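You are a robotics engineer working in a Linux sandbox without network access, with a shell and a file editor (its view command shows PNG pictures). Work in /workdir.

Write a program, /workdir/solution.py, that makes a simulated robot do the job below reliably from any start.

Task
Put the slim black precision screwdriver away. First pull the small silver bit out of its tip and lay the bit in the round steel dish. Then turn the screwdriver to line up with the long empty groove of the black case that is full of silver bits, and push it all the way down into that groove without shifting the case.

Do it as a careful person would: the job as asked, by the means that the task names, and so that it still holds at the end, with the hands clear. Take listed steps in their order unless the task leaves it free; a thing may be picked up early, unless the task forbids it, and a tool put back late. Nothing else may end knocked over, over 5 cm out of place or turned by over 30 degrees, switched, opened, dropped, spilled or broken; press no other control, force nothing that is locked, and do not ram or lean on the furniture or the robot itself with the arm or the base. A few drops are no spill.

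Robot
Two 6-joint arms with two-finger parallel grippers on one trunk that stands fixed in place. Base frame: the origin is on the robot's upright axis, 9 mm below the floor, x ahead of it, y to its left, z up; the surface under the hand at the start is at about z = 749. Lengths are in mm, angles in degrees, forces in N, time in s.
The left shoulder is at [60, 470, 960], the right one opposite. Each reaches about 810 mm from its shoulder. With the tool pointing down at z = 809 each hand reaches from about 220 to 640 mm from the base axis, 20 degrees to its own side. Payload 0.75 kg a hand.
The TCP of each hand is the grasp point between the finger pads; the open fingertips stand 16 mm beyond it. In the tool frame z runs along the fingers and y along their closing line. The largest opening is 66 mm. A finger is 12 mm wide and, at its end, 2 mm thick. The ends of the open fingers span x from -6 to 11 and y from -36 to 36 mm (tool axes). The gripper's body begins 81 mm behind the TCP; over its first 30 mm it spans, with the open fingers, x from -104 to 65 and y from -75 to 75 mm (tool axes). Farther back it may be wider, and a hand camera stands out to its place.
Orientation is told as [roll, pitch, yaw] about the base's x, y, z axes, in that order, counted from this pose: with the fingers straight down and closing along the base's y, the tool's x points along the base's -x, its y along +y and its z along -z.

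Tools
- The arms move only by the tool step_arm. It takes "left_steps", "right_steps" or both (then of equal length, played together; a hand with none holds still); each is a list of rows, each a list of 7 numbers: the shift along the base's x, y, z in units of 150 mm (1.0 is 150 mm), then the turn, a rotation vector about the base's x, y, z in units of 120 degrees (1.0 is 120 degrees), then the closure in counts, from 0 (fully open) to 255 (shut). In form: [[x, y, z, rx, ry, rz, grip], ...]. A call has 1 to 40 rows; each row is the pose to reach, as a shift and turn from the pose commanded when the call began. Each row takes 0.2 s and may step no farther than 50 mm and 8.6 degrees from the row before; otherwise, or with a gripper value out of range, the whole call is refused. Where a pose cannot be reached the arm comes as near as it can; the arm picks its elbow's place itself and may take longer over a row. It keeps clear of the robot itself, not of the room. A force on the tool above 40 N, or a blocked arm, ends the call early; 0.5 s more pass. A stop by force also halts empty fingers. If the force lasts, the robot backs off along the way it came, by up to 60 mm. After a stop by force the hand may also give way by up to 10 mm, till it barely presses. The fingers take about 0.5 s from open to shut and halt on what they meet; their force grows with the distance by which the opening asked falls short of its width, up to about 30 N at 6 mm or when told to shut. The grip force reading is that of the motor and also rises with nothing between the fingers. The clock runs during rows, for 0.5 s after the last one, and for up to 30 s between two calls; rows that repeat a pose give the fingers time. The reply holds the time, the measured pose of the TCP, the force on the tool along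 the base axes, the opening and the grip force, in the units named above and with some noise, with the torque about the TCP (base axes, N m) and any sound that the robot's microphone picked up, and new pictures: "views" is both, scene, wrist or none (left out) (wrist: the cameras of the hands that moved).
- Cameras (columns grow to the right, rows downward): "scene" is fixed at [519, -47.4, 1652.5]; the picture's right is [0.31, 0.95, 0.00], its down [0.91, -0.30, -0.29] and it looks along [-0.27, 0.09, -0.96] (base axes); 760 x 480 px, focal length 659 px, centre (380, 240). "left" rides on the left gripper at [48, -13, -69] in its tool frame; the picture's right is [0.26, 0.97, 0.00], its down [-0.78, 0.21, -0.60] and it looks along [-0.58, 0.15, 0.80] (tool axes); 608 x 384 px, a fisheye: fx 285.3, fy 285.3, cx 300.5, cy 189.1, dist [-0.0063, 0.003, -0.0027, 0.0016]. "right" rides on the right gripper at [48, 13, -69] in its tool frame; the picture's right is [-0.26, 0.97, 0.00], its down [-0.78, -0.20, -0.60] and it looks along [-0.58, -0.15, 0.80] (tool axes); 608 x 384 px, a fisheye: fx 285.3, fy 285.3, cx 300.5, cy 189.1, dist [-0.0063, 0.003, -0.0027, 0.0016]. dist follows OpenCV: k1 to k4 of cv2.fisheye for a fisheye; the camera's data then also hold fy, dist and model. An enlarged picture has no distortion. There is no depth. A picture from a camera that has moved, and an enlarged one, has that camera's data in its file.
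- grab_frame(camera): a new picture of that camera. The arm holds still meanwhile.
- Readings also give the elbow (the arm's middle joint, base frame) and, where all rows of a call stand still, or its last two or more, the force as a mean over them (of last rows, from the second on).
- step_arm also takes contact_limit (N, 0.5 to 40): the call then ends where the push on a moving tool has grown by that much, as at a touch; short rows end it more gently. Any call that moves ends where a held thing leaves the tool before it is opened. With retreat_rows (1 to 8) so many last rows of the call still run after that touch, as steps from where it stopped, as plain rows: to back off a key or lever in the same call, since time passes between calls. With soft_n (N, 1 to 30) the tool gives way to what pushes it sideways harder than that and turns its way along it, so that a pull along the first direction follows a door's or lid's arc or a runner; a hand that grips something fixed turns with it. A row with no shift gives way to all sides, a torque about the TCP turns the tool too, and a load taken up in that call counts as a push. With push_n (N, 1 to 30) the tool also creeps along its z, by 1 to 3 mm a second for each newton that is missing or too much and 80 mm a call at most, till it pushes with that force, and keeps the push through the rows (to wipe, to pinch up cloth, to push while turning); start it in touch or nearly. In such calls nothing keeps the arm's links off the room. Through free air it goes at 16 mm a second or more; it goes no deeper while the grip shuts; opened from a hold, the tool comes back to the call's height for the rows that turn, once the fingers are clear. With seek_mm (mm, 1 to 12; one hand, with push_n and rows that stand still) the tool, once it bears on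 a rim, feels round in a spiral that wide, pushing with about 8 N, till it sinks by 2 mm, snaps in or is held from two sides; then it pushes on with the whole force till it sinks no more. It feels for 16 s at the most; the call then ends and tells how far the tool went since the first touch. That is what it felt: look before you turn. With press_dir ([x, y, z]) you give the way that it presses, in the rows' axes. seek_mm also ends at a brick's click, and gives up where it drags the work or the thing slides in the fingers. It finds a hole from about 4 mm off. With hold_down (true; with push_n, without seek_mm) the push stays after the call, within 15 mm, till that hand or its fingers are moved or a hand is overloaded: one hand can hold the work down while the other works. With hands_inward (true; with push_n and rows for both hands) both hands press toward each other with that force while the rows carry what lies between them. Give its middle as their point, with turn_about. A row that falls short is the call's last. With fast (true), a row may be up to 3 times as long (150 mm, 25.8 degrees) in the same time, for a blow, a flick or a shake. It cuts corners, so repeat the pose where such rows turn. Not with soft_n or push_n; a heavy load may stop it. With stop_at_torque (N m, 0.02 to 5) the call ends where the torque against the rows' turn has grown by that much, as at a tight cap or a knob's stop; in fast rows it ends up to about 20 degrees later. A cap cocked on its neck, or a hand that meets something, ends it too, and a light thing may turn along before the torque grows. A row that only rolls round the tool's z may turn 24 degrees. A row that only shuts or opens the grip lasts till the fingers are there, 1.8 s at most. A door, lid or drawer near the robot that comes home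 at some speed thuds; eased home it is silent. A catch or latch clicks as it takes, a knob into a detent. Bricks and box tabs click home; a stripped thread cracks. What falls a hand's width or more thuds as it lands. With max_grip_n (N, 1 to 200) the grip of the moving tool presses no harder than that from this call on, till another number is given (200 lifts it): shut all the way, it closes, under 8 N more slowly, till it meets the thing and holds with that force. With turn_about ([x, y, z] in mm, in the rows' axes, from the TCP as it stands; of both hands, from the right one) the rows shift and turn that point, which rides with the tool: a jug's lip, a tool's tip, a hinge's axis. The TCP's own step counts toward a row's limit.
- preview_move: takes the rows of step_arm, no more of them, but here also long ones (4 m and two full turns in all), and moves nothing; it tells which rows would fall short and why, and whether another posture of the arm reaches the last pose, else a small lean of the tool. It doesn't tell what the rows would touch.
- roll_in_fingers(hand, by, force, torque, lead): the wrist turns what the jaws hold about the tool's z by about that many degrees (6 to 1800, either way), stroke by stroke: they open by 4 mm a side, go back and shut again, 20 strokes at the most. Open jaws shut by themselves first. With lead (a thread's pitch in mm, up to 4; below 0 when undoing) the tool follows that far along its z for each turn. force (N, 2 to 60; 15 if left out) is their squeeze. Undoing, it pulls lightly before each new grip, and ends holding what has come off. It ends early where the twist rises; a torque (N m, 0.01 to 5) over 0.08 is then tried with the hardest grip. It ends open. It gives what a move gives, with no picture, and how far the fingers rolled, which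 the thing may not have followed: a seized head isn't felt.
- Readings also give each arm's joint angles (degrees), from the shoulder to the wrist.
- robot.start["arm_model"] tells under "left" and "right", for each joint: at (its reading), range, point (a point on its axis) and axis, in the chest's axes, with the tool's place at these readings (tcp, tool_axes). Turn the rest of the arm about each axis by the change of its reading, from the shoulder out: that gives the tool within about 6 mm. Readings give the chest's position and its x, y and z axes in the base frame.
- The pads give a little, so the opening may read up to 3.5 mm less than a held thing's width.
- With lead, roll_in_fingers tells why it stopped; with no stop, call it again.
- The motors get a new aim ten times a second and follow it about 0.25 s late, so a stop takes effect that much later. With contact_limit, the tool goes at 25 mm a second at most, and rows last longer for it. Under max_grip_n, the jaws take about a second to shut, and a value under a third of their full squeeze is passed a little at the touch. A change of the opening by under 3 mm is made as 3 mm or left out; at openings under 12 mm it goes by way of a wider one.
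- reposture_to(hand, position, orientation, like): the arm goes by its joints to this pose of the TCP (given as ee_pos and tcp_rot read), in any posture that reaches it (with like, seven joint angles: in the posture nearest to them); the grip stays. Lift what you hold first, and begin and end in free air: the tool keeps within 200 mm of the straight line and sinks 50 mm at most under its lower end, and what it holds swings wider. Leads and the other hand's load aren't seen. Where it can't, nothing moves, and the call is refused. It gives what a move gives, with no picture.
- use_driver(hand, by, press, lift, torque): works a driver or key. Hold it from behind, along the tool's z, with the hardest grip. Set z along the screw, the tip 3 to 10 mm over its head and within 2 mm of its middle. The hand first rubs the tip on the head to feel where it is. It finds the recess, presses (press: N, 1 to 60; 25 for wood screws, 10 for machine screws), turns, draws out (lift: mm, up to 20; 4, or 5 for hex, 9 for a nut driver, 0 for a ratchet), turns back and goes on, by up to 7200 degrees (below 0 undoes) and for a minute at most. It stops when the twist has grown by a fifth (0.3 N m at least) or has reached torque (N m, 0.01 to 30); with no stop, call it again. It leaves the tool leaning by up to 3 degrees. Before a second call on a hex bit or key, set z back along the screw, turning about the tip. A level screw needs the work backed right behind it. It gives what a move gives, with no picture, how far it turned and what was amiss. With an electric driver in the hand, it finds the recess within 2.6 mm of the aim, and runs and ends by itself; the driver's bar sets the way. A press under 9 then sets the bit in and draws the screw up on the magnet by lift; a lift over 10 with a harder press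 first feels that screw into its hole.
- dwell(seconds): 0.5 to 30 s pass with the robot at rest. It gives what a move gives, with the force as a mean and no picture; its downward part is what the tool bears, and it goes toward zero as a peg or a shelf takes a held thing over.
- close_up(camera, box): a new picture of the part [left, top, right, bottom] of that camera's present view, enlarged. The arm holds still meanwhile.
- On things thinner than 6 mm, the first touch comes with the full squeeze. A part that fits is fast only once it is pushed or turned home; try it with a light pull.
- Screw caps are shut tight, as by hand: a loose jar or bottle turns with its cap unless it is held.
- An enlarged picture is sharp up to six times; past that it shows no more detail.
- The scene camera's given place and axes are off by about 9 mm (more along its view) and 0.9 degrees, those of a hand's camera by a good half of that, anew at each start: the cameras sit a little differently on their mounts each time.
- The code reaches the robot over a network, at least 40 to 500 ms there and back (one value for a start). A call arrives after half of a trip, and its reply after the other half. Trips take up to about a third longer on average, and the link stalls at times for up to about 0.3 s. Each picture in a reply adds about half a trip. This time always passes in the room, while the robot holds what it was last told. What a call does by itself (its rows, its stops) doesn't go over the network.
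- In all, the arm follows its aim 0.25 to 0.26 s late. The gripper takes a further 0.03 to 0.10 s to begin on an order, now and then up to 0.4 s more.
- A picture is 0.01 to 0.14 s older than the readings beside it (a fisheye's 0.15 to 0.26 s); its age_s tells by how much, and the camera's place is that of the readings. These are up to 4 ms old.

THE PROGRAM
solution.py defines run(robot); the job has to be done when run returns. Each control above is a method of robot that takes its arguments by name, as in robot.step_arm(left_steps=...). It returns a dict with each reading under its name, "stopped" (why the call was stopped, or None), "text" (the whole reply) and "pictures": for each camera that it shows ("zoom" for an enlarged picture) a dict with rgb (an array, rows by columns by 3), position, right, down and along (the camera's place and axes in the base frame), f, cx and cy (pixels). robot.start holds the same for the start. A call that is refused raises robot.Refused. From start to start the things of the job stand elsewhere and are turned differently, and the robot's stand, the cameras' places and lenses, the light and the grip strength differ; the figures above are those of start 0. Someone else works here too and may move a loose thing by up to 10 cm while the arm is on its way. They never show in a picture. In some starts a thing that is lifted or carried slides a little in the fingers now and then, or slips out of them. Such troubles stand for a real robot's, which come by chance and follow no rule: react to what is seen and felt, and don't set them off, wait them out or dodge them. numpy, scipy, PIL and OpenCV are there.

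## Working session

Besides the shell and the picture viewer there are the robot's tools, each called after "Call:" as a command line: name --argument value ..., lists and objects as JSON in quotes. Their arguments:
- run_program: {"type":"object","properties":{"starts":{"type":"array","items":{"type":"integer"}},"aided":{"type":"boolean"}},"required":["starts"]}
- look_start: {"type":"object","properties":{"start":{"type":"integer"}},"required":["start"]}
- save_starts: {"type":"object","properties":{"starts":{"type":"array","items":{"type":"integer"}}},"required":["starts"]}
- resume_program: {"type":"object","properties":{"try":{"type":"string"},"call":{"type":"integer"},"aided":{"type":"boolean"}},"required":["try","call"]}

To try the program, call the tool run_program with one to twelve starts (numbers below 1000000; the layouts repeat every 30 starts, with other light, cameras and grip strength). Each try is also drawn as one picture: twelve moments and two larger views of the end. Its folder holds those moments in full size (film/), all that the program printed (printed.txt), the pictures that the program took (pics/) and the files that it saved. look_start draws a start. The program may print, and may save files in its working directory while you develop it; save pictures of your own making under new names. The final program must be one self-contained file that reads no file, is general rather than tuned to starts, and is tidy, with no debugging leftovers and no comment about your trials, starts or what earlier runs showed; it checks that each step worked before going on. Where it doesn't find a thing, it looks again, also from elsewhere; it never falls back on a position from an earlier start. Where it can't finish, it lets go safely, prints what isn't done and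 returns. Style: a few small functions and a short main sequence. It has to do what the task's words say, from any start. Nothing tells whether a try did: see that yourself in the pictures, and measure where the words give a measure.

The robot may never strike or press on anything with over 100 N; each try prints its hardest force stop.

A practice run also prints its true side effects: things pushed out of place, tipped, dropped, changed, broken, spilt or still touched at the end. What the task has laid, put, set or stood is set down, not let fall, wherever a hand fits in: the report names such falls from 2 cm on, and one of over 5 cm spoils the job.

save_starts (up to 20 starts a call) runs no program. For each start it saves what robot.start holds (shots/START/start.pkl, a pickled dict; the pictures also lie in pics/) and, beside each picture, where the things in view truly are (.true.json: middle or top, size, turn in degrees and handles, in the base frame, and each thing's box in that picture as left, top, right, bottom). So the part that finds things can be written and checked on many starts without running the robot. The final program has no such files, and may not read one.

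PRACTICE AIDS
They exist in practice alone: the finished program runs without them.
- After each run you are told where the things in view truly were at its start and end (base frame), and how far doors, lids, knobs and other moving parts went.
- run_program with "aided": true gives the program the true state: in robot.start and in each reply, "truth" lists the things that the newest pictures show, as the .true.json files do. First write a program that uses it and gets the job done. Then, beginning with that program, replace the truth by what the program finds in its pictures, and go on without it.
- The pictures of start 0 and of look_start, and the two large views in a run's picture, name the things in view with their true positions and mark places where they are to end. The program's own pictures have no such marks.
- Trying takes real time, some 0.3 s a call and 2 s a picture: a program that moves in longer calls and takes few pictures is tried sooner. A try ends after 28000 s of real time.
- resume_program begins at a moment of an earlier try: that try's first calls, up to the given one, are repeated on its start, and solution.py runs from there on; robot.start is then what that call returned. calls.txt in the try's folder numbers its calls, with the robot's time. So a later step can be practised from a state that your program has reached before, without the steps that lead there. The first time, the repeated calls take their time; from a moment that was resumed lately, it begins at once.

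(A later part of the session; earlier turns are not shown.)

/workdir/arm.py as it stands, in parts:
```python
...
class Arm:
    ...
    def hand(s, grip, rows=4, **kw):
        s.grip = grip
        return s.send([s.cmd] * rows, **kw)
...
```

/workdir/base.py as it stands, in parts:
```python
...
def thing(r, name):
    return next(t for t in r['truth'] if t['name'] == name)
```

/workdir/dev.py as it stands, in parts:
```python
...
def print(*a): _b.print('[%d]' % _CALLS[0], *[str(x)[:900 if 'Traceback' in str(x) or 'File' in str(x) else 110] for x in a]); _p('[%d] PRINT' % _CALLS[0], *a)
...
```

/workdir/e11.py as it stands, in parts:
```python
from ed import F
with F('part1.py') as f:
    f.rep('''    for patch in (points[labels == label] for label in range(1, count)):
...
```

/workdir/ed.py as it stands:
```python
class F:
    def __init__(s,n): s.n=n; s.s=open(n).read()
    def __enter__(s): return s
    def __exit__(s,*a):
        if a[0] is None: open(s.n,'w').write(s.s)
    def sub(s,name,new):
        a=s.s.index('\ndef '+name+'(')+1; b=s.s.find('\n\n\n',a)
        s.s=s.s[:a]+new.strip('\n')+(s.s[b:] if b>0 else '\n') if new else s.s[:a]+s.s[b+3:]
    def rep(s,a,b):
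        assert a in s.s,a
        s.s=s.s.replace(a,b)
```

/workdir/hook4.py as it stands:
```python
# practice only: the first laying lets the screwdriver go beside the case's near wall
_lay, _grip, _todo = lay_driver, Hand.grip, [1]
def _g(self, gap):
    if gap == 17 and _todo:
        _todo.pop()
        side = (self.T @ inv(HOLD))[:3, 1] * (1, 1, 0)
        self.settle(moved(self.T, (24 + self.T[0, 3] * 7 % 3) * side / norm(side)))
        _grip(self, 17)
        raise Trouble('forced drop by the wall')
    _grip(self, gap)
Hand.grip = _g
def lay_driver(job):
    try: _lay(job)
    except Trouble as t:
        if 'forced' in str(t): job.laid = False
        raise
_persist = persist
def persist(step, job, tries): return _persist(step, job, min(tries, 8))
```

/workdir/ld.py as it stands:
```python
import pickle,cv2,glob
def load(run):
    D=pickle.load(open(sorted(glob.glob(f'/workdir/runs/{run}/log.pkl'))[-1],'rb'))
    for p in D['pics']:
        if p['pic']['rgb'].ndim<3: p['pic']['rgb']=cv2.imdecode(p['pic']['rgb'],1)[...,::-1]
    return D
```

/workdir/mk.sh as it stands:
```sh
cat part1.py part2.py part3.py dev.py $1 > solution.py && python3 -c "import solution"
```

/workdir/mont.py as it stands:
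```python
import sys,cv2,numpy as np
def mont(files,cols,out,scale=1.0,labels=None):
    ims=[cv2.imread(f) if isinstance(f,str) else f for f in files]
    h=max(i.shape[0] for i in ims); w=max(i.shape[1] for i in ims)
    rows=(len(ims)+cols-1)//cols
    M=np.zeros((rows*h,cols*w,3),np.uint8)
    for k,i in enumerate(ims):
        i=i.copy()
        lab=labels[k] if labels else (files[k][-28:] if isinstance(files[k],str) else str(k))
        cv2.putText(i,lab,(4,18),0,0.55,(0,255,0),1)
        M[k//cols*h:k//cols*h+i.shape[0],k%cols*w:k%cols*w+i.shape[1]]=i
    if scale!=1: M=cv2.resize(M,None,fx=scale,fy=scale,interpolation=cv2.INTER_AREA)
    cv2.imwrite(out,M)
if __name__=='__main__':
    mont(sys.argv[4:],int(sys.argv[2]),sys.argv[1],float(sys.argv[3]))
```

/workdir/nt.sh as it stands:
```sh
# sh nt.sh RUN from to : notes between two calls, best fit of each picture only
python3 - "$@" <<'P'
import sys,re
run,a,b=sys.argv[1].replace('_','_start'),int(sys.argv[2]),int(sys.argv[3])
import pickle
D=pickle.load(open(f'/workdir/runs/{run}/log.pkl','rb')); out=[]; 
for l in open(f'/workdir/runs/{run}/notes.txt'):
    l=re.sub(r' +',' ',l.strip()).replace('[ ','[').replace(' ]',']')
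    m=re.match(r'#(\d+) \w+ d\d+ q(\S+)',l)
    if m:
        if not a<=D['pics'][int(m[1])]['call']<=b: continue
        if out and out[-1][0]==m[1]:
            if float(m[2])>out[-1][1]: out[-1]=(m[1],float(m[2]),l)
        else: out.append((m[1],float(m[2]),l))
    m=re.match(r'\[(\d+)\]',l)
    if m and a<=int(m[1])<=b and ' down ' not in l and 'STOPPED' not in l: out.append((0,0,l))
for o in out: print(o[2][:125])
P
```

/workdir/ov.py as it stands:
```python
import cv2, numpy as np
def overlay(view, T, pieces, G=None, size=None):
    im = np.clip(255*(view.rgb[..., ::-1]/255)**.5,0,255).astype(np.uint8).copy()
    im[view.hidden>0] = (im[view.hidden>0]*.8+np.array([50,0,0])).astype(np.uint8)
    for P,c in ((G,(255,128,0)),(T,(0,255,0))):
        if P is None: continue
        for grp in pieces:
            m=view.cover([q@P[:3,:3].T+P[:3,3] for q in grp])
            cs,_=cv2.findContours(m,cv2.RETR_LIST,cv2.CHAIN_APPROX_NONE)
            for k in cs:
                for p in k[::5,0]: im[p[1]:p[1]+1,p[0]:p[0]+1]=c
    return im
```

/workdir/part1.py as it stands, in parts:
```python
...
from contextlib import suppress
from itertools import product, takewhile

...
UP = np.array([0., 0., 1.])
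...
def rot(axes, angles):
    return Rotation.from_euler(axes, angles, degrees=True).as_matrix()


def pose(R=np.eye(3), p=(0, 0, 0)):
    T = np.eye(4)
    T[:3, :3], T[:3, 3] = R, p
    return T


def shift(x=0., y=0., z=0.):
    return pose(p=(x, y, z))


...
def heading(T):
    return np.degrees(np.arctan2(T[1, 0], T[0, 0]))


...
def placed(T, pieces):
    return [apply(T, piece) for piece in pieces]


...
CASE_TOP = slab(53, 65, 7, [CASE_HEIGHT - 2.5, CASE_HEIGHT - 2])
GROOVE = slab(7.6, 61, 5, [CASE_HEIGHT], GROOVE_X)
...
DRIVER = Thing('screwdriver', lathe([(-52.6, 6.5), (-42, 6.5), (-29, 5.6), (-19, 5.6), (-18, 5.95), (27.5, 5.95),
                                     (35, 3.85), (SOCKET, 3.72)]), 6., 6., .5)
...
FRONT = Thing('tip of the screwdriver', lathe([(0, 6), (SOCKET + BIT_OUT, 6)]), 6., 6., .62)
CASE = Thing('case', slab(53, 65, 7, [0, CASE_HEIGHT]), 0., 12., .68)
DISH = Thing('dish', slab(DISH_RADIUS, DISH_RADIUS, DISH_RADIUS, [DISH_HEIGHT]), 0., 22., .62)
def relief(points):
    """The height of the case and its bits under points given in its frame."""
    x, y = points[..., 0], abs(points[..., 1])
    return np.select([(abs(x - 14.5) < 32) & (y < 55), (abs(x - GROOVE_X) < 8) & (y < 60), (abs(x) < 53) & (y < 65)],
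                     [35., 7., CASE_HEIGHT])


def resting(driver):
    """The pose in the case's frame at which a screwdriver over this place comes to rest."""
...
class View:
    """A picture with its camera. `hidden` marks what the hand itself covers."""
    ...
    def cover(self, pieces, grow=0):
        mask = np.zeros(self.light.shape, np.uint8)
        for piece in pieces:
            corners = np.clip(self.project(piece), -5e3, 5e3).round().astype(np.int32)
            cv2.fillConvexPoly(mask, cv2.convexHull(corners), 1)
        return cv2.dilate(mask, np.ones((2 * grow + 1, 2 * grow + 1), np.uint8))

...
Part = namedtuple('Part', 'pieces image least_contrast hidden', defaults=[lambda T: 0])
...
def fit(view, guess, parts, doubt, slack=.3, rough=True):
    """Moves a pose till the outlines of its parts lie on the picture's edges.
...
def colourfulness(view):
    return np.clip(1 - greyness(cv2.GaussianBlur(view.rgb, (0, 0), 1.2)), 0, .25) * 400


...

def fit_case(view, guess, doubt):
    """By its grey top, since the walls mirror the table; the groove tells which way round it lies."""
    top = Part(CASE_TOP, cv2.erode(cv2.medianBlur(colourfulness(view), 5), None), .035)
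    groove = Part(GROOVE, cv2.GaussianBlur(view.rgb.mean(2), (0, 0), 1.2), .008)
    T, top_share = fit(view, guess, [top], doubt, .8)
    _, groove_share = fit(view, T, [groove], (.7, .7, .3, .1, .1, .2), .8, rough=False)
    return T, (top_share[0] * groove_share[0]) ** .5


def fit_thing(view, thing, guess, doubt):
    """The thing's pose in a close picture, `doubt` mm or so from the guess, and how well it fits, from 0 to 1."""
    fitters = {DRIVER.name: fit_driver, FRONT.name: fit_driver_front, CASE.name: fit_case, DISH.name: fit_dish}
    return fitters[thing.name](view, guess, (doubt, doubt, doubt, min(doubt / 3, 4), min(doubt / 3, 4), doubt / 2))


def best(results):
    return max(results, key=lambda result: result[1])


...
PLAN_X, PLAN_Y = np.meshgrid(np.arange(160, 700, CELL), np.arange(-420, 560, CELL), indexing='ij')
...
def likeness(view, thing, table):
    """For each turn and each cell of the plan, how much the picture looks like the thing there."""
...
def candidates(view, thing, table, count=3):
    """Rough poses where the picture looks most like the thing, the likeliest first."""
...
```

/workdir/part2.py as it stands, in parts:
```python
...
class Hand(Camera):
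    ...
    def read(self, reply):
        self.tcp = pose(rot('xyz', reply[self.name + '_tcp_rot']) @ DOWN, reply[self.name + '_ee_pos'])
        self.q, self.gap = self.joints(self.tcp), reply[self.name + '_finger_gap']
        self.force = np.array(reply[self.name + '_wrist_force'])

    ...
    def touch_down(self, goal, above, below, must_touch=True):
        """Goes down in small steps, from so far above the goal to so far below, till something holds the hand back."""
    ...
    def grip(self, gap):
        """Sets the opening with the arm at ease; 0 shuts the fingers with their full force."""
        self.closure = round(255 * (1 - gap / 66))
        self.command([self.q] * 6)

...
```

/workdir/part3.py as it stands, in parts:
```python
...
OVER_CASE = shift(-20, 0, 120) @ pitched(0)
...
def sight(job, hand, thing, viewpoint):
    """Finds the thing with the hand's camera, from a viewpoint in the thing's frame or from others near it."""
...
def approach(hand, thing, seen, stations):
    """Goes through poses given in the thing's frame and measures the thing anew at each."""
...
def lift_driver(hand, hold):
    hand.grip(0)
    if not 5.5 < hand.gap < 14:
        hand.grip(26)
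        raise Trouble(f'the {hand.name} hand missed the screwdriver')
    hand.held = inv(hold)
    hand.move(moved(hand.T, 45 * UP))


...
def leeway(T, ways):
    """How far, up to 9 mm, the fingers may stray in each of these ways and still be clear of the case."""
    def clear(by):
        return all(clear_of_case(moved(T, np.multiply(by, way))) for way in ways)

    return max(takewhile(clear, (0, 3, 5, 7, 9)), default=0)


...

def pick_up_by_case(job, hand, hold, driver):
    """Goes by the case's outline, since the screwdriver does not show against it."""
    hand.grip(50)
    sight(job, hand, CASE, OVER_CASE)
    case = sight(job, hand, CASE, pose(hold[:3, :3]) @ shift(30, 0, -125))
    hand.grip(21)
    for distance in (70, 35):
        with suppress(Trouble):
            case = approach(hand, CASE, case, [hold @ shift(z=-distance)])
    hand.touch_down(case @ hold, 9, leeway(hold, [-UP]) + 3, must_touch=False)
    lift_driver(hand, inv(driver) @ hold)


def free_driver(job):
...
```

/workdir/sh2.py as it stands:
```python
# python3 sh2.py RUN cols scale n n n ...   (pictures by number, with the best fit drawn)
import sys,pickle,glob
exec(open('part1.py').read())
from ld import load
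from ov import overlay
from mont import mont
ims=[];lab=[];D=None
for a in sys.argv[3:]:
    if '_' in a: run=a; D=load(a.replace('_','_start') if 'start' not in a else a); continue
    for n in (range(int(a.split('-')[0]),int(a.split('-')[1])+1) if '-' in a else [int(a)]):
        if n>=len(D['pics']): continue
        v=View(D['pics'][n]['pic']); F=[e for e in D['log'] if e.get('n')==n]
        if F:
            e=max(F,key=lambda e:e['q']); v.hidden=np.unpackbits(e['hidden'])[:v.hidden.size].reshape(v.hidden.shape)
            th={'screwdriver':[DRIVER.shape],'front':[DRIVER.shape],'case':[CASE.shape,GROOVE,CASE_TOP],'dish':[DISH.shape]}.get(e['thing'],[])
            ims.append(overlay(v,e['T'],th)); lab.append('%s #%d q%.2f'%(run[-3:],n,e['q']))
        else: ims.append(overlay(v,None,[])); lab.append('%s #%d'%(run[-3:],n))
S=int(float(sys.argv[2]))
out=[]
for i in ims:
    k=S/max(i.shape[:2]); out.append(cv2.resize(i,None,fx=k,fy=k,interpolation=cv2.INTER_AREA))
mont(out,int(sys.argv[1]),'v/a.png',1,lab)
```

View /workdir/v/c.png

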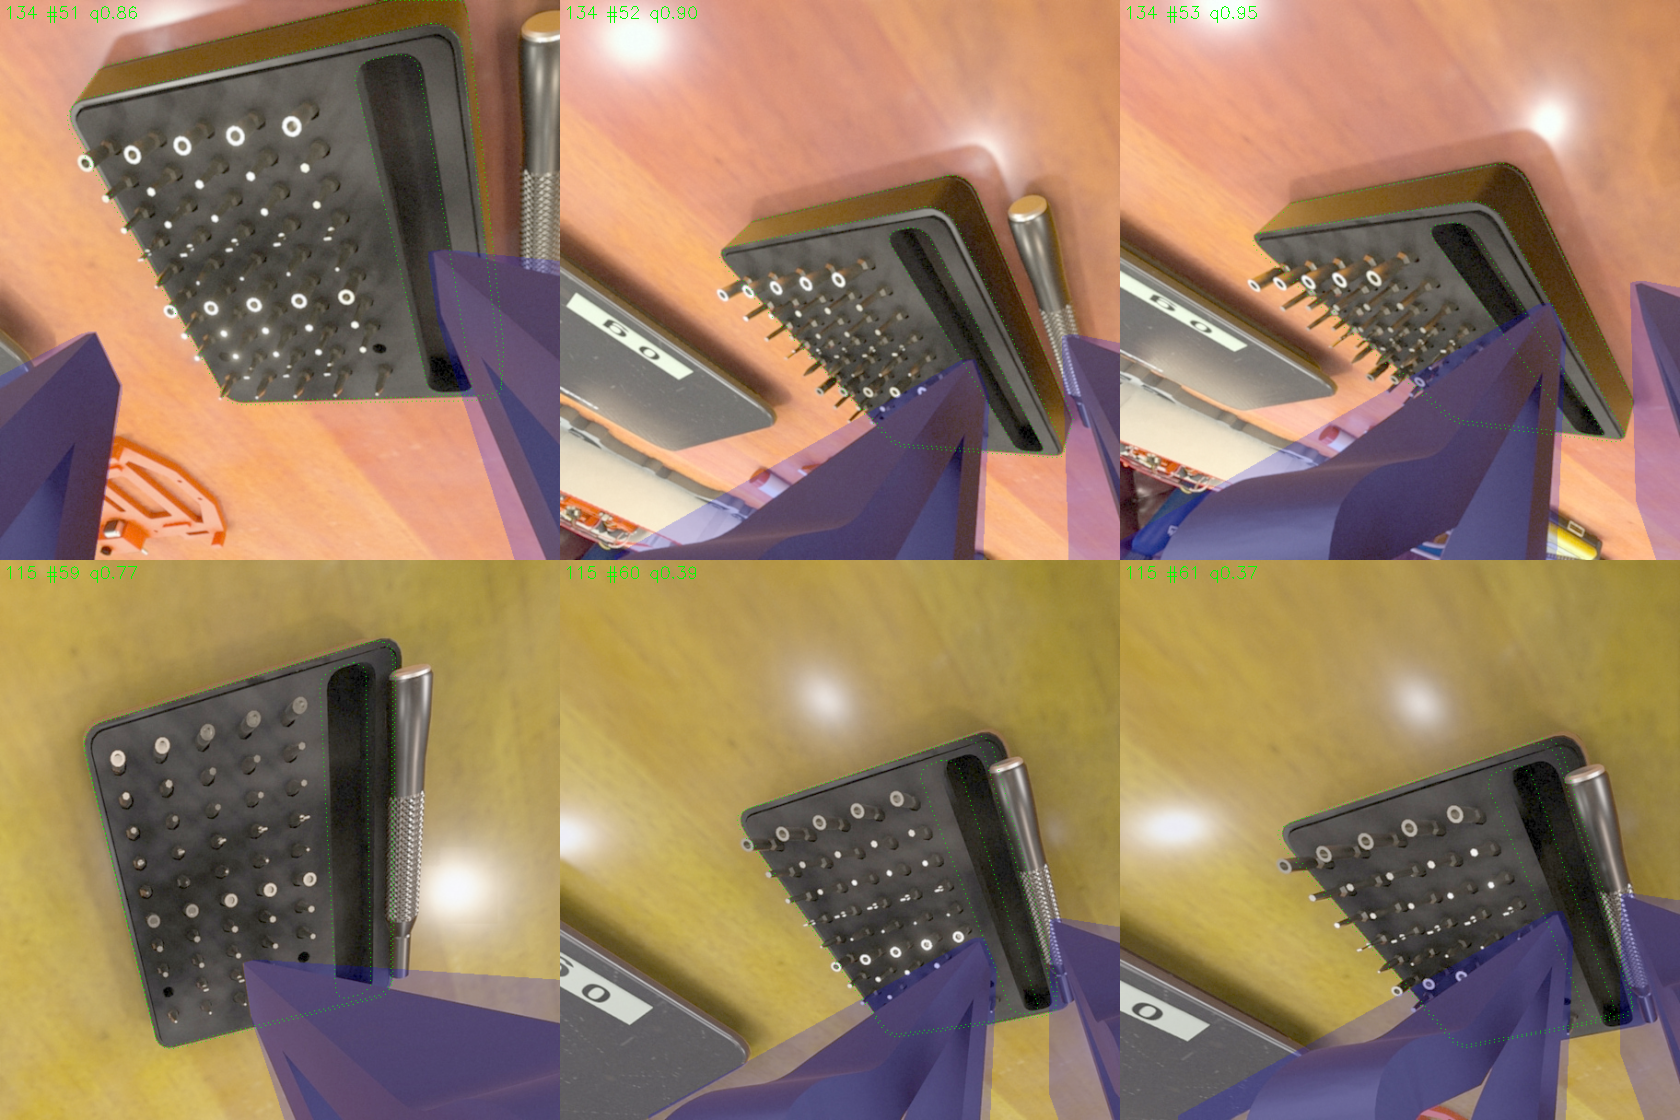

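```bash
cd /workdir && cat > e12.py <<'EOF'
from ed import F
with F('part1.py') as f:
    f.sub('fit_case', '''def fit_case(view, guess, doubt, litter=()):
    """By its grey top and what lies on it, since the walls mirror the table; the groove tells which way round it is."""
    top = Part([*CASE_TOP, *litter], cv2.erode(cv2.medianBlur(colourfulness(view), 5), None), .035)
    groove = Part(GROOVE, cv2.GaussianBlur(view.rgb.mean(2), (0, 0), 1.2), .008,
                  lambda T: view.cover(placed(T, litter), 2))
    T, top_share = fit(view, guess, [top], doubt, .8)
    _, groove_share = fit(view, T, [groove], (.7, .7, .3, .1, .1, .2), .8, rough=False)
    return T, (top_share[0] * groove_share[0]) ** .5
''')
    f.rep('''    fitters = {DRIVER.name: fit_driver, FRONT.name: fit_driver_front, CASE.name: fit_case, DISH.name: fit_dish}
''', '''    fitters = {DRIVER.name: fit_driver, FRONT.name: fit_driver_front, DISH.name: fit_dish,
               CASE.name: partial(fit_case, litter=thing.shape[1:])}
''')
    f.rep('from itertools import', 'from functools import partial\nfrom itertools import')
EOF
python3 e12.py; cat > t34.py <<'EOF'
exec(open('part1.py').read())
from ld import load
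import re,sys
np.set_printoptions(precision=1,suppress=True,linewidth=200)
from multiprocessing import Pool
def one(run):
    out=[]
    D=load(run); notes=open(f'runs/{run}/notes.txt').read()
    ev=[(int(m[1]),[float(x) for x in m[2].split(',')],int(m[3])) for m in re.finditer(r'\[(\d+)\] by case \(array\(\[(.*?)\]\), (-?\d+)',notes)]
    res=[int(m[1]) for m in re.finditer(r'\[(\d+)\] rescue hold',notes)]
    for c,p,h in ev:
        if not any(0<=r-c<8 for r in res): continue
        d=resting(pose(rot('z',h),p)); thing=CASE._replace(shape=CASE.shape+placed(d,DRIVER.shape))
        out.append(f'{run} {c} {d[:3,3]} {h}')
        ns=sorted({e['n'] for e in D['log'] if e.get('thing')=='case' and c<D['pics'][e['n']]['call']<c+48 and e['doubt']!=12})[:2]
        for n in ns:
            es=[e for e in D['log'] if e.get('thing')=='case' and e['n']==n]
            v=View(D['pics'][n]['pic']); v.hidden=np.unpackbits(es[0]['hidden'])[:v.hidden.size].reshape(v.hidden.shape)
            T0,q0=best(fit_thing(v,CASE,e['guess'],e['doubt']) for e in es); T,q=best(fit_thing(v,thing,e['guess'],e['doubt']) for e in es)
            out.append(f'     #{n} {q0:.2f} -> {q:.2f} {(T@d-T0@d)[:3,3]}')
    return out
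import glob
runs=[f.split('/')[1] for f in sorted(glob.glob('runs/0[34]*/notes.txt')) if 'rescue hold' in open(f).read()]
with Pool(6) as p:
    for o in p.map(one,runs): print('\n'.join(o))
EOF
nproc; time python3 t34.py
```

```text
2
031_start42 214 [ -13.7 -100.1   15.9] 52
     #54 0.96 -> 0.56 [ 7.3  2.4 -3.3]
     #55 0.00 -> 0.00 [-0.3  1.3 -1.4]
031_start46 134 [-64.9  57.2   6. ] 91
     #38 0.82 -> 0.59 [ 0.1  0.1 -0.5]
     #39 0.00 -> 0.43 [ -1.6   4.4 -14.8]
033_start54 125 [-36.8 -10.2  19. ] 89
     #41 0.85 -> 0.91 [0. 0. 0.]
     #42 0.82 -> 0.89 [0. 0. 0.]

034_start55 108 [-60.4  67.9   6. ] 87
     #38 0.90 -> 0.87 [-1.2 -1.3 -5.1]
     #39 0.00 -> 0.00 [-0.7  0.6  2.3]
034_start68 135 [ -6.6 -98.2  15.9] 48
     #50 0.93 -> 0.80 [0.6 0.7 2.7]
     #51 0.97 -> 0.76 [ 0.3 -0.3  1.4]
034_start70 90 [ -6.1 -79.1  30. ] 93
     #34 0.97 -> 0.91 [ 1.2 -0.3  0.3]
     #35 0.96 -> 0.00 [ 1.2 -0.4  0.5]

044_start134 192 [-115.    77.1    6. ] 124
     #57 0.00 -> 0.00 [ -0.1  -7.2 -13.4]
     #58 0.63 -> 0.48 [ 6.1 -3.7 -3.4]
044_start134 387 [-67.9 -24.5   6. ] 96
     #97 0.96 -> 0.87 [ 0.2 -0.1 -0.4]
     #98 0.92 -> 0.83 [ 0.5 -0.2 -1. ]
046_start115 132 [-57.5  -2.    6. ] 89
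     #52 0.96 -> 0.86 [-1.4  0.3 -2.3]
     #53 0.92 -> 0.81 [-2.3  0.4 -0.8]
046_start115 161 [-57.5  -2.    6. ] 89
     #62 0.96 -> 0.78 [-1.8  0.3 -1.6]
     #63 0.94 -> 0.84 [-2.2  0.3 -1.1]
046_start115 189 [-57.5  -2.    6. ] 89
     #77 0.95 -> 0.82 [-1.8  0.3 -1.8]
     #78 0.92 -> 0.81 [-2.3  0.3 -0.9]
046_start115 218 [-57.5  -2.    6. ] 89
     #92 0.98 -> 0.86 [-1.2  0.3 -2.6]
     #93 0.92 -> 0.79 [-2.4  0.4 -0.7]
046_start115 249 [-57.5  -2.    6. ] 89
     #102 0.92 -> 0.80 [-2.1  0.4 -1.1]
     #103 0.92 -> 0.81 [-2.3  0.3 -0.9]
046_start115 277 [-57.5  -2.    6. ] 89
     #117 0.95 -> 0.85 [-1.5  0.3 -1.8]
     #118 0.92 -> 0.81 [-2.4  0.4 -0.7]
046_start115 314 [-57.5  -2.    6. ] 89
     #127 0.93 -> 0.78 [-2.   0.4 -1.3]
     #128 0.93 -> 0.82 [-2.4  0.4 -0.7]
046_start128 166 [-105.2   42.8    6. ] 128
     #55 0.95 -> 0.76 [-0.7 -0.1 -0.5]
     #56 0.00 -> 0.00 [ 1.6 -0.5 -2. ]

047_start115 165 [ -5.3 -58.1  26. ] -4
     #49 0.79 -> 0.75 [-0.1  0.2  0.7]
     #50 0.94 -> 0.90 [-0.2  0.3  0.9]
047_start115 197 [-101.6   57.3    6. ] 119
     #56 1.00 -> 0.90 [-5.1  4.1 13.9]
     #57 0.00 -> 0.00 [ 0.9 -0.6 -1.5]
047_start138 218 [-88.6  53.5   6. ] 123
     #75 0.98 -> 0.88 [ 0.3 -0.3 -0.8]
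     #76 0.76 -> 0.90 [ 5.1 -4.3 -8.6]
047_start79 193 [-58.5  47.6   6. ] 91
     #61 0.89 -> 0.78 [-0.   0.4  1. ]
     #62 0.99 -> 0.72 [-0.  -1.7 -2.3]
048_start112 302 [-81.2 -11.8   6. ] 88
     #93 0.98 -> 0.72 [ 0. -0. -0.]
     #94 0.94 -> 0.69 [ 0. -0. -0.]
048_start112 339 [-81.2 -11.8   6. ] 88
     #103 0.98 -> 0.72 [ 0. -0. -0.]
     #104 0.93 -> 0.68 [-0.   0.   0.1]
048_start112 378 [-81.2 -11.8   6. ] 88
     #113 0.98 -> 0.72 [-0. -0.  0.]
     #114 0.93 -> 0.68 [ 0.  0. -0.]
048_start120 205 [-60.9  48.    6. ] 88
     #58 0.94 -> 0.53 [ 1.7 -5.2 -6.1]
     #59 0.94 -> 0.46 [ 1.7 -5.1 -3.8]
048_start124 156 [-58.6 -46.1   6. ] -94
     #64 0.90 -> 0.66 [-1.1  0.1  0.7]
     #65 0.96 -> 0.57 [-3.5 -3.3  4.7]
049_start106 206 [-106.6   71.5    6. ] 118
     #64 0.88 -> 0.70 [  1.1  -8.5 -11.9]
     #65 0.95 -> 0.80 [-1.5  4.4  2.1]
049_start112 197 [-59.4 -51.7   6. ] 91
     #66 0.86 -> 0.72 [-0.7  0.5 -0. ]
     #67 0.95 -> 0.79 [-0.5  0.2  0.6]
049_start112 236 [-67.  -32.6   6. ] 95
     #76 0.97 -> 0.77 [ 0.2  0.3 -0.4]
     #77 0.95 -> 0.73 [ 0.2  0.2 -0.7]
049_start115 130 [-51.4  -2.   26. ] 92
     #60 0.36 -> 0.90 [-9.3  2.8 -1.8]
     #61 0.41 -> 0.43 [-5.2  1.1  8.3]
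049_start134 157 [-66.9  -0.9   6. ] 86
     #52 0.90 -> 0.84 [-0.7 -0.2  0.6]
     #53 0.95 -> 0.75 [ 0.  0. -0.]
real	0m23.328s
user	0m39.520s
sys	0m2.828s
```

```bash
cd /workdir && cat > e13.py <<'EOF'
from ed import F
with F('part3.py') as f:
    f.sub('pick_up_by_case', '''def pick_up_by_case(job, hand, hold, driver):
    """Goes by the case's outline, of which a screwdriver on top of it is a part."""
    thing = CASE._replace(shape=CASE.shape + placed(driver, DRIVER.shape)) if relief(driver[:3, 3]) else CASE
    hand.grip(50)
    sight(job, hand, thing, OVER_CASE)
    case = sight(job, hand, thing, pose(hold[:3, :3]) @ shift(30, 0, -125))
    hand.grip(21)
    for distance in (70, 35):
        with suppress(Trouble):
            case = approach(hand, thing, case, [hold @ shift(z=-distance)])
    hand.touch_down(case @ hold, 9, leeway(hold, [-UP]) + 3, must_touch=False)
    lift_driver(hand, inv(driver) @ hold)
''')
    f.rep('''    if not 5.5 < hand.gap < 14:
        hand.grip(26)
''', '''    if not 5.5 < hand.gap < 14:
        hand.grip(hand.gap + 8)
''')
EOF
python3 e13.py; sh mk.sh hook4.py;  cat part1.py part3.py | awk 'length>120' | grep -v 'note('; cat hook3.py
```

```text
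# forced drops, practice only: DROPS = {'driver': n, 'bit': n}
_move = Hand.move
_state = dict(phase=None, togo=None, rng=None)
def _phase(f, what, lo, hi):
    def g(job):
        if _state['rng'] is None: _state['rng'] = np.random.default_rng(int(abs(job.spot[0] * 7 + job.right.T[0, 3] * 10)) + SEED)
        _state.update(phase=what, togo=None, lo=lo, hi=hi, job=job)
        try: return f(job)
        finally: _state['phase'] = None
    g.__name__ = f.__name__
    return g
_sight = sight
def sight(job, hand, thing, viewpoint):
    what = _state['phase']
    if what and DROPS[what] and hand.loaded and thing is (CASE if what == 'driver' else DISH):
        goal = level(locate(job, thing), hand.table) @ viewpoint
        f = _state['rng'].uniform(_state['lo'], _state['hi']); DROPS[what] -= 1
        hand.move(pose(turned(f * turn_between(hand.T, goal)) @ hand.T[:3, :3], (hand.T * (1 - f) + goal * f)[:3, 3]))
        hand.grip(hand.gap + 5); hand.grip(0)
        raise Trouble('forced drop %.2f' % f)
    return _sight(job, hand, thing, viewpoint)
lay_bit, lay_driver = _phase(lay_bit, 'bit', .3, .7), _phase(lay_driver, "driver", .45, .95)
DROPS, SEED = dict(driver=1, bit=1), 1
_persist = persist
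def persist(step, job, tries): return _persist(step, job, min(tries, 7))
```

Call:
run_program --starts '[134,115,108,111,117]' --aided true

```text
start 134: the program ran to its end; ended at 597 s after 418 calls; force stops 0; side effects: none; picture: runs/050_start134/film.png
truly, at the start (base frame, mm): precision screwdriver middle [531.0, 39.0, 739.0], turned 1.0 degrees; steel parts dish middle [400.0, 321.0, 748.0], turned -99.0 degrees; bit case groove top [428.0, -99.0, 740.0], turned 161.0 degrees; nut socket bit middle [431.0, -155.0, 754.0], turned 161.0 degrees; nut socket bit middle [444.0, -160.0, 754.0], turned 161.0 degrees; thick hex bit middle [434.0, -145.0, 754.0], turned 161.0 degrees; thin hex bit middle [438.0, -134.0, 754.0], turned 161.0 degrees; nut socket bit middle [458.0, -164.0, 754.0], turned 161.0 degrees; thick hex bit middle [448.0, -149.0, 754.0], turned 161.0 degrees; thin hex bit middle [451.0, -139.0, 754.0], turned 161.0 degrees; flat-tip bit middle [441.0, -124.0, 754.0], turned 161.0 degrees; thick hex bit middle [462.0, -154.0, 754.0], turned 161.0 degrees; nut socket bit middle [472.0, -169.0, 754.0], turned 161.0 degrees; pointed bit middle [445.0, -114.0, 754.0], turned 161.0 degrees; flat-tip bit middle [455.0, -129.0, 754.0], turned 161.0 degrees; nut socket bit middle [448.0, -104.0, 754.0], turned 161.0 degrees
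truly, at the end (base frame, mm): precision screwdriver middle [429.0, -101.0, 746.0], turned 160.0 degrees; steel parts dish middle [400.0, 321.0, 748.0], turned -99.0 degrees; bit case groove top [428.0, -99.0, 740.0], turned 161.0 degrees; cross-head bit middle [401.0, 316.0, 749.0], turned 5.0 degrees; nut socket bit middle [431.0, -155.0, 754.0], turned 161.0 degrees; nut socket bit middle [445.0, -160.0, 754.0], turned 161.0 degrees
truly, parts that move: checker test button slides from 0 (shut) to 2 (open) mm: -0 at the start, -0 to -0 on the way, -0 at the end; charger start button slides from 0 (shut) to 2 (open) mm: -0 at the start, -0 to -0 on the way, -0 at the end; kitchen scale tare button slides from 0 (shut) to 2 (open) mm: -0 at the start, -0 to -0 on the way, -0 at the end
[50] pull_bit: the left arm was stopped: stopped in row 4 (left hand): the held thing left the tool; the commanded 
[206] stow_driver: forced drop by the wall
[243] stow_driver: the screwdriver lay too close to the case to be gripped
[321] stow_driver: the right arm was stopped: stopped in row 4 (right hand): the held thing left the tool; the comma

start 115: the program ran to its end; ended at 419 s after 281 calls; force stops 0; side effects: none; picture: runs/050_start115/film.png
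truly, at the start (base frame, mm): precision screwdriver middle [504.0, -41.0, 754.0], turned 0.0 degrees; steel parts dish middle [372.0, 215.0, 763.0], turned -76.0 degrees; bit case groove top [397.0, -177.0, 755.0], turned 159.0 degrees; nut socket bit middle [439.0, -248.0, 769.0], turned 160.0 degrees; nut socket bit middle [453.0, -253.0, 769.0], turned 160.0 degrees; nut socket bit middle [426.0, -243.0, 769.0], turned 160.0 degrees; nut socket bit middle [412.0, -238.0, 769.0], turned 160.0 degrees; nut socket bit middle [399.0, -233.0, 769.0], turned 160.0 degrees; thick hex bit middle [443.0, -238.0, 769.0], turned 160.0 degrees; thick hex bit middle [457.0, -243.0, 769.0], turned 160.0 degrees; thick hex bit middle [430.0, -233.0, 769.0], turned 160.0 degrees; thick hex bit middle [416.0, -228.0, 769.0], turned 160.0 degrees; thin hex bit middle [447.0, -228.0, 769.0], turned 160.0 degrees; thin hex bit middle [461.0, -233.0, 769.0], turned 160.0 degrees; thin hex bit middle [433.0, -223.0, 769.0], turned 160.0 degrees; thick hex bit middle [402.0, -223.0, 769.0], turned 160.0 degrees
truly, at the end (base frame, mm): precision screwdriver middle [400.0, -176.0, 762.0], turned -20.0 degrees; steel parts dish middle [371.0, 215.0, 763.0], turned -76.0 degrees; bit case groove top [399.0, -177.0, 755.0], turned 159.0 degrees; nut socket bit middle [400.0, -232.0, 769.0], turned 159.0 degrees; nut socket bit middle [414.0, -238.0, 769.0], turned 159.0 degrees; nut socket bit middle [427.0, -243.0, 769.0], turned 159.0 degrees; nut socket bit middle [441.0, -248.0, 769.0], turned 159.0 degrees; nut socket bit middle [454.0, -253.0, 769.0], turned 159.0 degrees; thick hex bit middle [417.0, -227.0, 769.0], turned 159.0 degrees; cross-head bit middle [371.0, 209.0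, 764.0], turned -8.0 degrees; thick hex bit middle [431.0, -233.0, 769.0], turned 159.0 degrees; thick hex bit middle [444.0, -238.0, 769.0], turned 159.0 degrees; thin hex bit middle [408.0, -212.0, 769.0], turned 159.0 degrees; thick hex bit middle [458.0, -243.0, 769.0], turned 159.0 degrees; thin hex bit middle [421.0, -217.0, 769.0], turned 159.0 degrees; thin hex bit middle [435.0, -222.0, 769.0], turned 159.0 degrees
truly, parts that move: checker test button slides from 0 (shut) to 2 (open) mm: -0 at the start, -0 to -0 on the way, -0 at the end; kitchen scale tare button slides from 0 (shut) to 2 (open) mm: -0 at the start, -0 to -0 on the way, -0 at the end
[130] stow_driver: forced drop by the wall
[161] stow_driver: the screwdriver lay too close to the case to be gripped

start 108: the program ran to its end; ended at 652 s after 407 calls; force stops 0; side effects: none; picture: runs/050_start108/film.png
truly, at the start (base frame, mm): precision screwdriver middle [503.0, 147.0, 737.0], turned 12.0 degrees; steel parts dish middle [494.0, 367.0, 746.0], turned 43.0 degrees; bit case groove top [426.0, -8.0, 738.0], turned 171.0 degrees; nut socket bit middle [439.0, -63.0, 752.0], turned 171.0 degrees; thick hex bit middle [441.0, -52.0, 752.0], turned 171.0 degrees; thin hex bit middle [443.0, -41.0, 752.0], turned 171.0 degrees; nut socket bit middle [454.0, -65.0, 752.0], turned 171.0 degrees; flat-tip bit middle [444.0, -30.0, 752.0], turned 171.0 degrees; thick hex bit middle [455.0, -54.0, 752.0], turned 171.0 degrees; pointed bit middle [446.0, -20.0, 752.0], turned 171.0 degrees; nut socket bit middle [447.0, -9.0, 752.0], turned 171.0 degrees; thin hex bit middle [457.0, -43.0, 752.0], turned 171.0 degrees; nut socket bit middle [468.0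, -67.0, 752.0], turned 171.0 degrees; flat-tip bit middle [459.0, -33.0, 752.0], turned 171.0 degrees; checker test button middle [627.0, 271.0, 759.0], slid to -0.0 (shut 0.0, open 2.0); pointed bit middle [460.0, -22.0, 752.0], turned 171.0 degrees
truly, at the end (base frame, mm): precision screwdriver middle [427.0, -11.0, 744.0], turned -9.0 degrees; steel parts dish middle [495.0, 367.0, 746.0], turned 43.0 degrees; bit case groove top [425.0, -10.0, 738.0], turned 172.0 degrees; cross-head bit middle [493.0, 365.0, 747.0], turned 17.0 degrees; motor driver board middle [564.0, 516.0, 736.0], turned 6.0 degrees; soldering iron stand middle [599.0, 610.0, 754.0], turned 6.0 degrees; brass tip cleaner middle [520.0, 772.0, 743.0], turned 6.0 degrees; solder reel middle [556.0, 712.0, 742.0], turned 26.0 degrees
truly, parts that move: checker test button slides from 0 (shut) to 2 (open) mm: -0 at the start, -0 to -0 on the way, -0 at the end; charger start button slides from 0 (shut) to 2 (open) mm: -0 at the start, -0 to -0 on the way, -0 at the end; kitchen scale tare button slides from 0 (shut) to 2 (open) mm: -0 at the start, -0 to -0 on the way, -0 at the end
[51] pull_bit: the left arm was stopped: stopped in row 4 (left hand): the held thing left the tool; the commanded 
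[78] pull_bit: the left arm was stopped: stopped in row 4 (left hand): the held thing left the tool; the commanded 
[105] pull_bit: the left arm was stopped: stopped in row 4 (left hand): the held thing left the tool; the commanded 
[220] lay_bit: the bit is not seen in the dish
[269] stow_driver: forced drop by the wall
[310] stow_driver: the screwdriver lay too close to the case to be gripped

start 111: the program ran to its end; ended at 658 s after 484 calls; force stops 0; side effects: driver was not pressed home; picture: runs/050_start111/film.png
truly, at the start (base frame, mm): precision screwdriver middle [472.0, 8.0, 754.0], turned 1.0 degrees; steel parts dish middle [363.0, 187.0, 762.0], turned 144.0 degrees; bit case groove top [368.0, -130.0, 755.0], turned 161.0 degrees; nut socket bit middle [370.0, -185.0, 769.0], turned 161.0 degrees; thick hex bit middle [374.0, -175.0, 769.0], turned 161.0 degrees; nut socket bit middle [384.0, -190.0, 769.0], turned 161.0 degrees; thin hex bit middle [377.0, -165.0, 769.0], turned 161.0 degrees; flat-tip bit middle [381.0, -154.0, 769.0], turned 161.0 degrees; thick hex bit middle [387.0, -180.0, 769.0], turned 161.0 degrees; nut socket bit middle [388.0, -134.0, 769.0], turned 161.0 degrees; nut socket bit middle [397.0, -195.0, 769.0], turned 161.0 degrees; pointed bit middle [385.0, -144.0, 769.0], turned 161.0 degrees; thin hex bit middle [391.0, -170.0, 769.0], turned 161.0 degrees; flat-tip bit middle [395.0, -159.0, 769.0], turned 161.0 degrees; nut socket bit middle [402.0, -139.0, 769.0], turned 161.0 degrees; thick hex bit middle [401.0, -185.0, 769.0], turned 161.0 degrees
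truly, at the end (base frame, mm): precision screwdriver middle [224.0, -48.0, 754.0], turned 142.0 degrees; steel parts dish middle [363.0, 187.0, 762.0], turned 144.0 degrees; bit case groove top [367.0, -129.0, 755.0], turned 161.0 degrees; nut socket bit middle [370.0, -185.0, 769.0], turned 161.0 degrees; nut socket bit middle [383.0, -190.0, 769.0], turned 161.0 degrees; nut socket bit middle [397.0, -195.0, 769.0], turned 161.0 degrees; nut socket bit middle [411.0, -200.0, 769.0], turned 161.0 degrees; cross-head bit middle [368.0, 182.0, 763.0], turned -16.0 degrees; nut socket bit middle [425.0, -204.0, 769.0], turned 161.0 degrees; thick hex bit middle [373.0, -175.0, 769.0], turned 161.0 degrees; thick hex bit middle [387.0, -180.0, 769.0], turned 161.0 degrees; thick hex bit middle [401.0, -184.0, 769.0], turned 161.0 degrees; thick hex bit middle [414.0, -189.0, 769.0], turned 161.0 degrees; thick hex bit middle [428.0, -194.0, 769.0], turned 161.0 degrees; thin hex bit middle [377.0, -165.0, 769.0], turned 161.0 degrees; thin hex bit middle [391.0, -169.0, 769.0], turned 161.0 degrees
truly, parts that move: charger start button slides from 0 (shut) to 2 (open) mm: -0 at the start, -0 to -0 on the way, -0 at the end; checker test button slides from 0 (shut) to 2 (open) mm: -0 at the start, -0 to -0 on the way, -0 at the end; kitchen scale tare button slides from 0 (shut) to 2 (open) mm: -0 at the start, -0 to -0 on the way, -0 at the end
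[48] pull_bit: the left arm was stopped: stopped in row 7 (left hand): the held thing left the tool; the commanded 
[75] pull_bit: the right arm was stopped: stopped in row 4 (right hand): the held thing left the tool; the commande
[141] pull_bit: the left arm was stopped: stopped in row 5 (left hand): the held thing left the tool; the commanded 
[162] pull_bit: the screwdriver is no longer where the right hand saw it
[319] stow_driver: forced drop by the wall
[344] stow_driver: the screwdriver is nowhere to be seen
[368] stow_driver: the screwdriver is nowhere to be seen
[391] stow_driver: the screwdriver is nowhere to be seen
[414] stow_driver: the screwdriver is nowhere to be seen
[437] stow_driver: the screwdriver is nowhere to be seen
[460] stow_driver: the screwdriver is nowhere to be seen
[483] stow_driver: the screwdriver is nowhere to be seen
[484] Not done: push the screwdriver into the groove

start 117: the program ran to its end; ended at 399 s after 297 calls; force stops 0; side effects: none; picture: runs/050_start117/film.png
truly, at the start (base frame, mm): precision screwdriver middle [539.0, 15.0, 750.0], turned 1.0 degrees; steel parts dish middle [531.0, 288.0, 759.0], turned -127.0 degrees; bit case groove top [437.0, -124.0, 751.0], turned 162.0 degrees; nut socket bit middle [440.0, -180.0, 765.0], turned 162.0 degrees; nut socket bit middle [454.0, -185.0, 765.0], turned 162.0 degrees; thick hex bit middle [444.0, -170.0, 765.0], turned 162.0 degrees; thin hex bit middle [447.0, -159.0, 765.0], turned 162.0 degrees; thick hex bit middle [458.0, -174.0, 765.0], turned 162.0 degrees; nut socket bit middle [468.0, -189.0, 765.0], turned 162.0 degrees; flat-tip bit middle [451.0, -149.0, 765.0], turned 162.0 degrees; thin hex bit middle [461.0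, -164.0, 765.0], turned 162.0 degrees; pointed bit middle [454.0, -139.0, 765.0], turned 162.0 degrees; thick hex bit middle [471.0, -179.0, 765.0], turned 162.0 degrees; nut socket bit middle [458.0, -128.0, 765.0], turned 162.0 degrees; flat-tip bit middle [464.0, -154.0, 765.0], turned 162.0 degrees; nut socket bit middle [482.0, -194.0, 765.0], turned 162.0 degrees
truly, at the end (base frame, mm): precision screwdriver middle [431.0, -124.0, 757.0], turned -19.0 degrees; steel parts dish middle [530.0, 288.0, 759.0], turned -127.0 degrees; bit case groove top [433.0, -123.0, 751.0], turned 161.0 degrees; cross-head bit middle [527.0, 286.0, 760.0], turned 9.0 degrees; nut socket bit middle [464.0, -188.0, 765.0], turned 161.0 degrees; nut socket bit middle [478.0, -193.0, 765.0], turned 161.0 degrees; thick hex bit middle [440.0, -169.0, 765.0], turned 161.0 degrees; nut socket bit middle [491.0, -198.0, 765.0], turned 161.0 degrees; thick hex bit middle [454.0, -173.0, 765.0], turned 161.0 degrees; thick hex bit middle [467.0, -178.0, 765.0], turned 161.0 degrees; thick hex bit middle [481.0, -183.0, 765.0], turned 161.0 degrees; thin hex bit middle [443.0, -158.0, 765.0], turned 161.0 degrees; thick hex bit middle [495.0, -187.0, 765.0], turned 161.0 degrees; thin hex bit middle [457.0, -163.0, 765.0], turned 161.0 degrees
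truly, parts that move: checker test button slides from 0 (shut) to 2 (open) mm: -0 at the start, -0 to -0 on the way, -0 at the end; kitchen scale tare button slides from 0 (shut) to 2 (open) mm: -0 at the start, -0 to -0 on the way, -0 at the end
[49] pull_bit: the left arm was stopped: stopped in row 6 (left hand): the held thing left the tool; the commanded 
[160] stow_driver: forced drop by the wall
```

```bash
cd /workdir && sh nt.sh 050_117 160 166 | grep TRUE; sh nt.sh 050_111 319 345 | cut -c1-130; python3 - <<'EOF'
import pickle
D=pickle.load(open('/workdir/runs/050_start111/log.pkl','rb'))
fn={l['call']:l for l in D['log'] if 'call' in l}
print([(i,p['call'],fn[p['call']]['fn'][:4],fn[p['call']]['kw']['camera']) for i,p in enumerate(D['pics']) if 319<p['call']<345])
EOF
```

```text
[165] TRUE [3.3 45.6 6.] 91 groove [433. -123. 161.]
[319] PRINT stow_driver: forced drop by the wall
[323] by case None
[324] TRUE [30. 161.6 6.] 90 groove [367. -129. 161.]
[344] PRINT stow_driver: the screwdriver is nowhere to be seen
[(83, 323, 'clos', 'scene'), (84, 325, 'grab', 'scene'), (85, 326, 'clos', 'scene'), (86, 327, 'clos', 'scene'), (87, 328, 'clos', 'scene'), (88, 330, 'grab', 'left'), (89, 331, 'clos', 'left'), (90, 332, 'clos', 'left'), (91, 333, 'clos', 'left'), (92, 335, 'grab', 'left'), (93, 336, 'clos', 'left'), (94, 337, 'clos', 'left'), (95, 340, 'grab', 'right'), (96, 342, 'grab', 'right'), (97, 343, 'clos', 'right')]
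```

```bash
cd /workdir && python3 sh2.py 2 760 050_111 84 96
```

```text
(no output)
```

View /workdir/v/a.png

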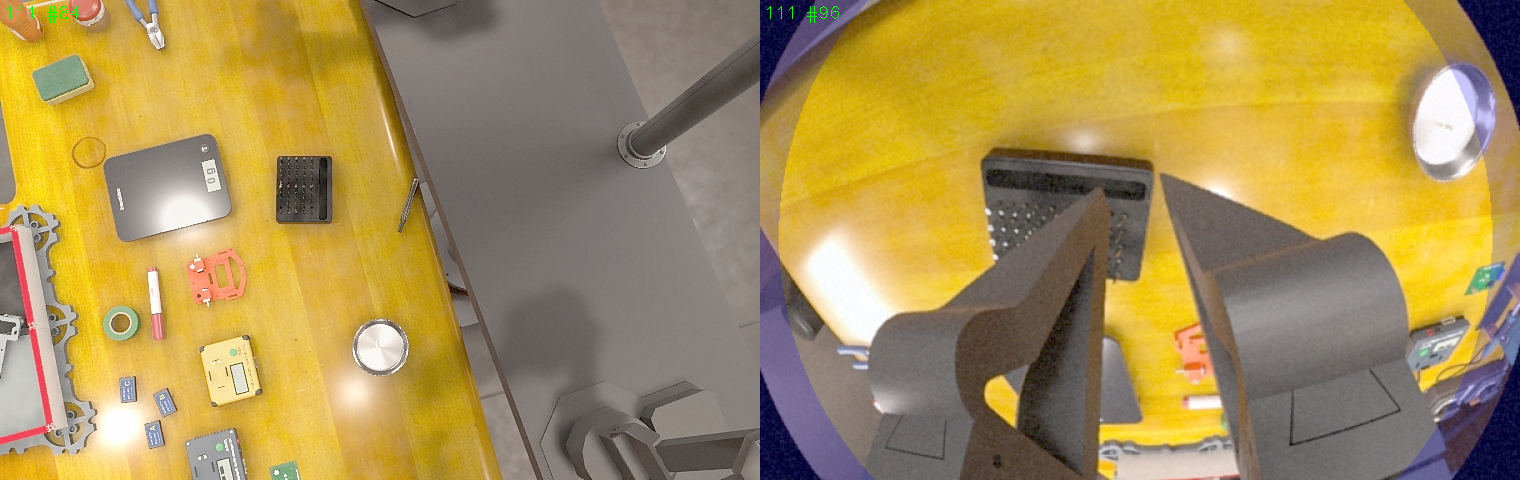

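```bash
cd /workdir && cat > t35.py <<'EOF'
exec(open('part1.py').read())
from ld import load
np.set_printoptions(precision=1,suppress=True,linewidth=200)
D=load('050_start111'); v=View(D['pics'][84]['pic'])
S=np.array(likeness(v,DRIVER,740)).max(0)
for c in candidates(v,DRIVER,740,8):
    i,j=int(round((c[0,3]-160)/1.5)),int(round((c[1,3]+420)/1.5)); print(c[:3,3],heading(c),S[i,j])
m=np.hypot(PLAN_X-224,PLAN_Y+48)<40; print(S[m].max(), PLAN_X[m][S[m].argmax()], PLAN_Y[m][S[m].argmax()])
for e in D['log']:
    if e.get('n') in (85,86,87): print(e['n'],e['guess'][:3,3],e['T'][:3,3],round(heading(e['T'])),round(e['q'],2))
EOF
python3 t35.py; python3 sh2.py 3 560 050_111 85 86 87
```

```text
[ 571. -243.  746.] 95.0 0.4811827
[613. 138. 746.] 89.99999999999999 0.4743254
[ 655. -141.  746.] 175.0 0.40498787
[391. 240. 746.] 150.0 0.3950082
[262.  -31.5 746. ] 55.0 0.3759691
[395.5 142.5 746. ] 165.0 0.3473356
[439. 204. 746.] 135.0 0.34359786
[340. 171. 746.] 140.0 0.31118986
0.37290654 260.5 -33.0
85 [595. 150. 746.] [592.3 144.8 748. ] 86 0.31
85 [599.1 149.5 724. ] [597.  145.3 723.2] 86 0.32
85 [590.9 150.5 768. ] [588.4 146.1 768.9] 86 0.32
85 [595. 150. 746.] [592.8 148.6 746.7] -94 0.32
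85 [599.1 149.5 724. ] [597.  148.9 724.7] -94 0.31
85 [590.9 150.5 768. ] [588.3 146.9 769.9] -94 0.32
86 [ 553.  -244.5  746. ] [ 543.  -238.8  740.8] 85 0.3
86 [ 556.3 -252.   724. ] [ 551.3 -250.4  725.7] 92 0.2
86 [ 549.7 -237.   768. ] [ 541.3 -219.2  758.5] 85 0.34
86 [ 553.  -244.5  746. ] [ 545.  -219.6  736.5] -92 0.25
86 [ 556.3 -252.   724. ] [ 556.3 -252.   724. ] -85 0.0
86 [ 549.7 -237.   768. ] [ 541.5 -214.2  759.2] -92 0.27
87 [382.  235.5 746. ] [382.  237.  745.8] 148 0.11
87 [382.3 236.5 724. ] [382.6 237.7 724.7] 148 0.11
87 [381.7 234.5 768. ] [376.4 239.1 764.6] 149 0.1
87 [382.  235.5 746. ] [377.4 240.1 747.2] -33 0.12
87 [382.3 236.5 724. ] [375.2 242.  723.5] -30 0.15
87 [381.7 234.5 768. ] [376.3 239.3 770.2] -33 0.13
```

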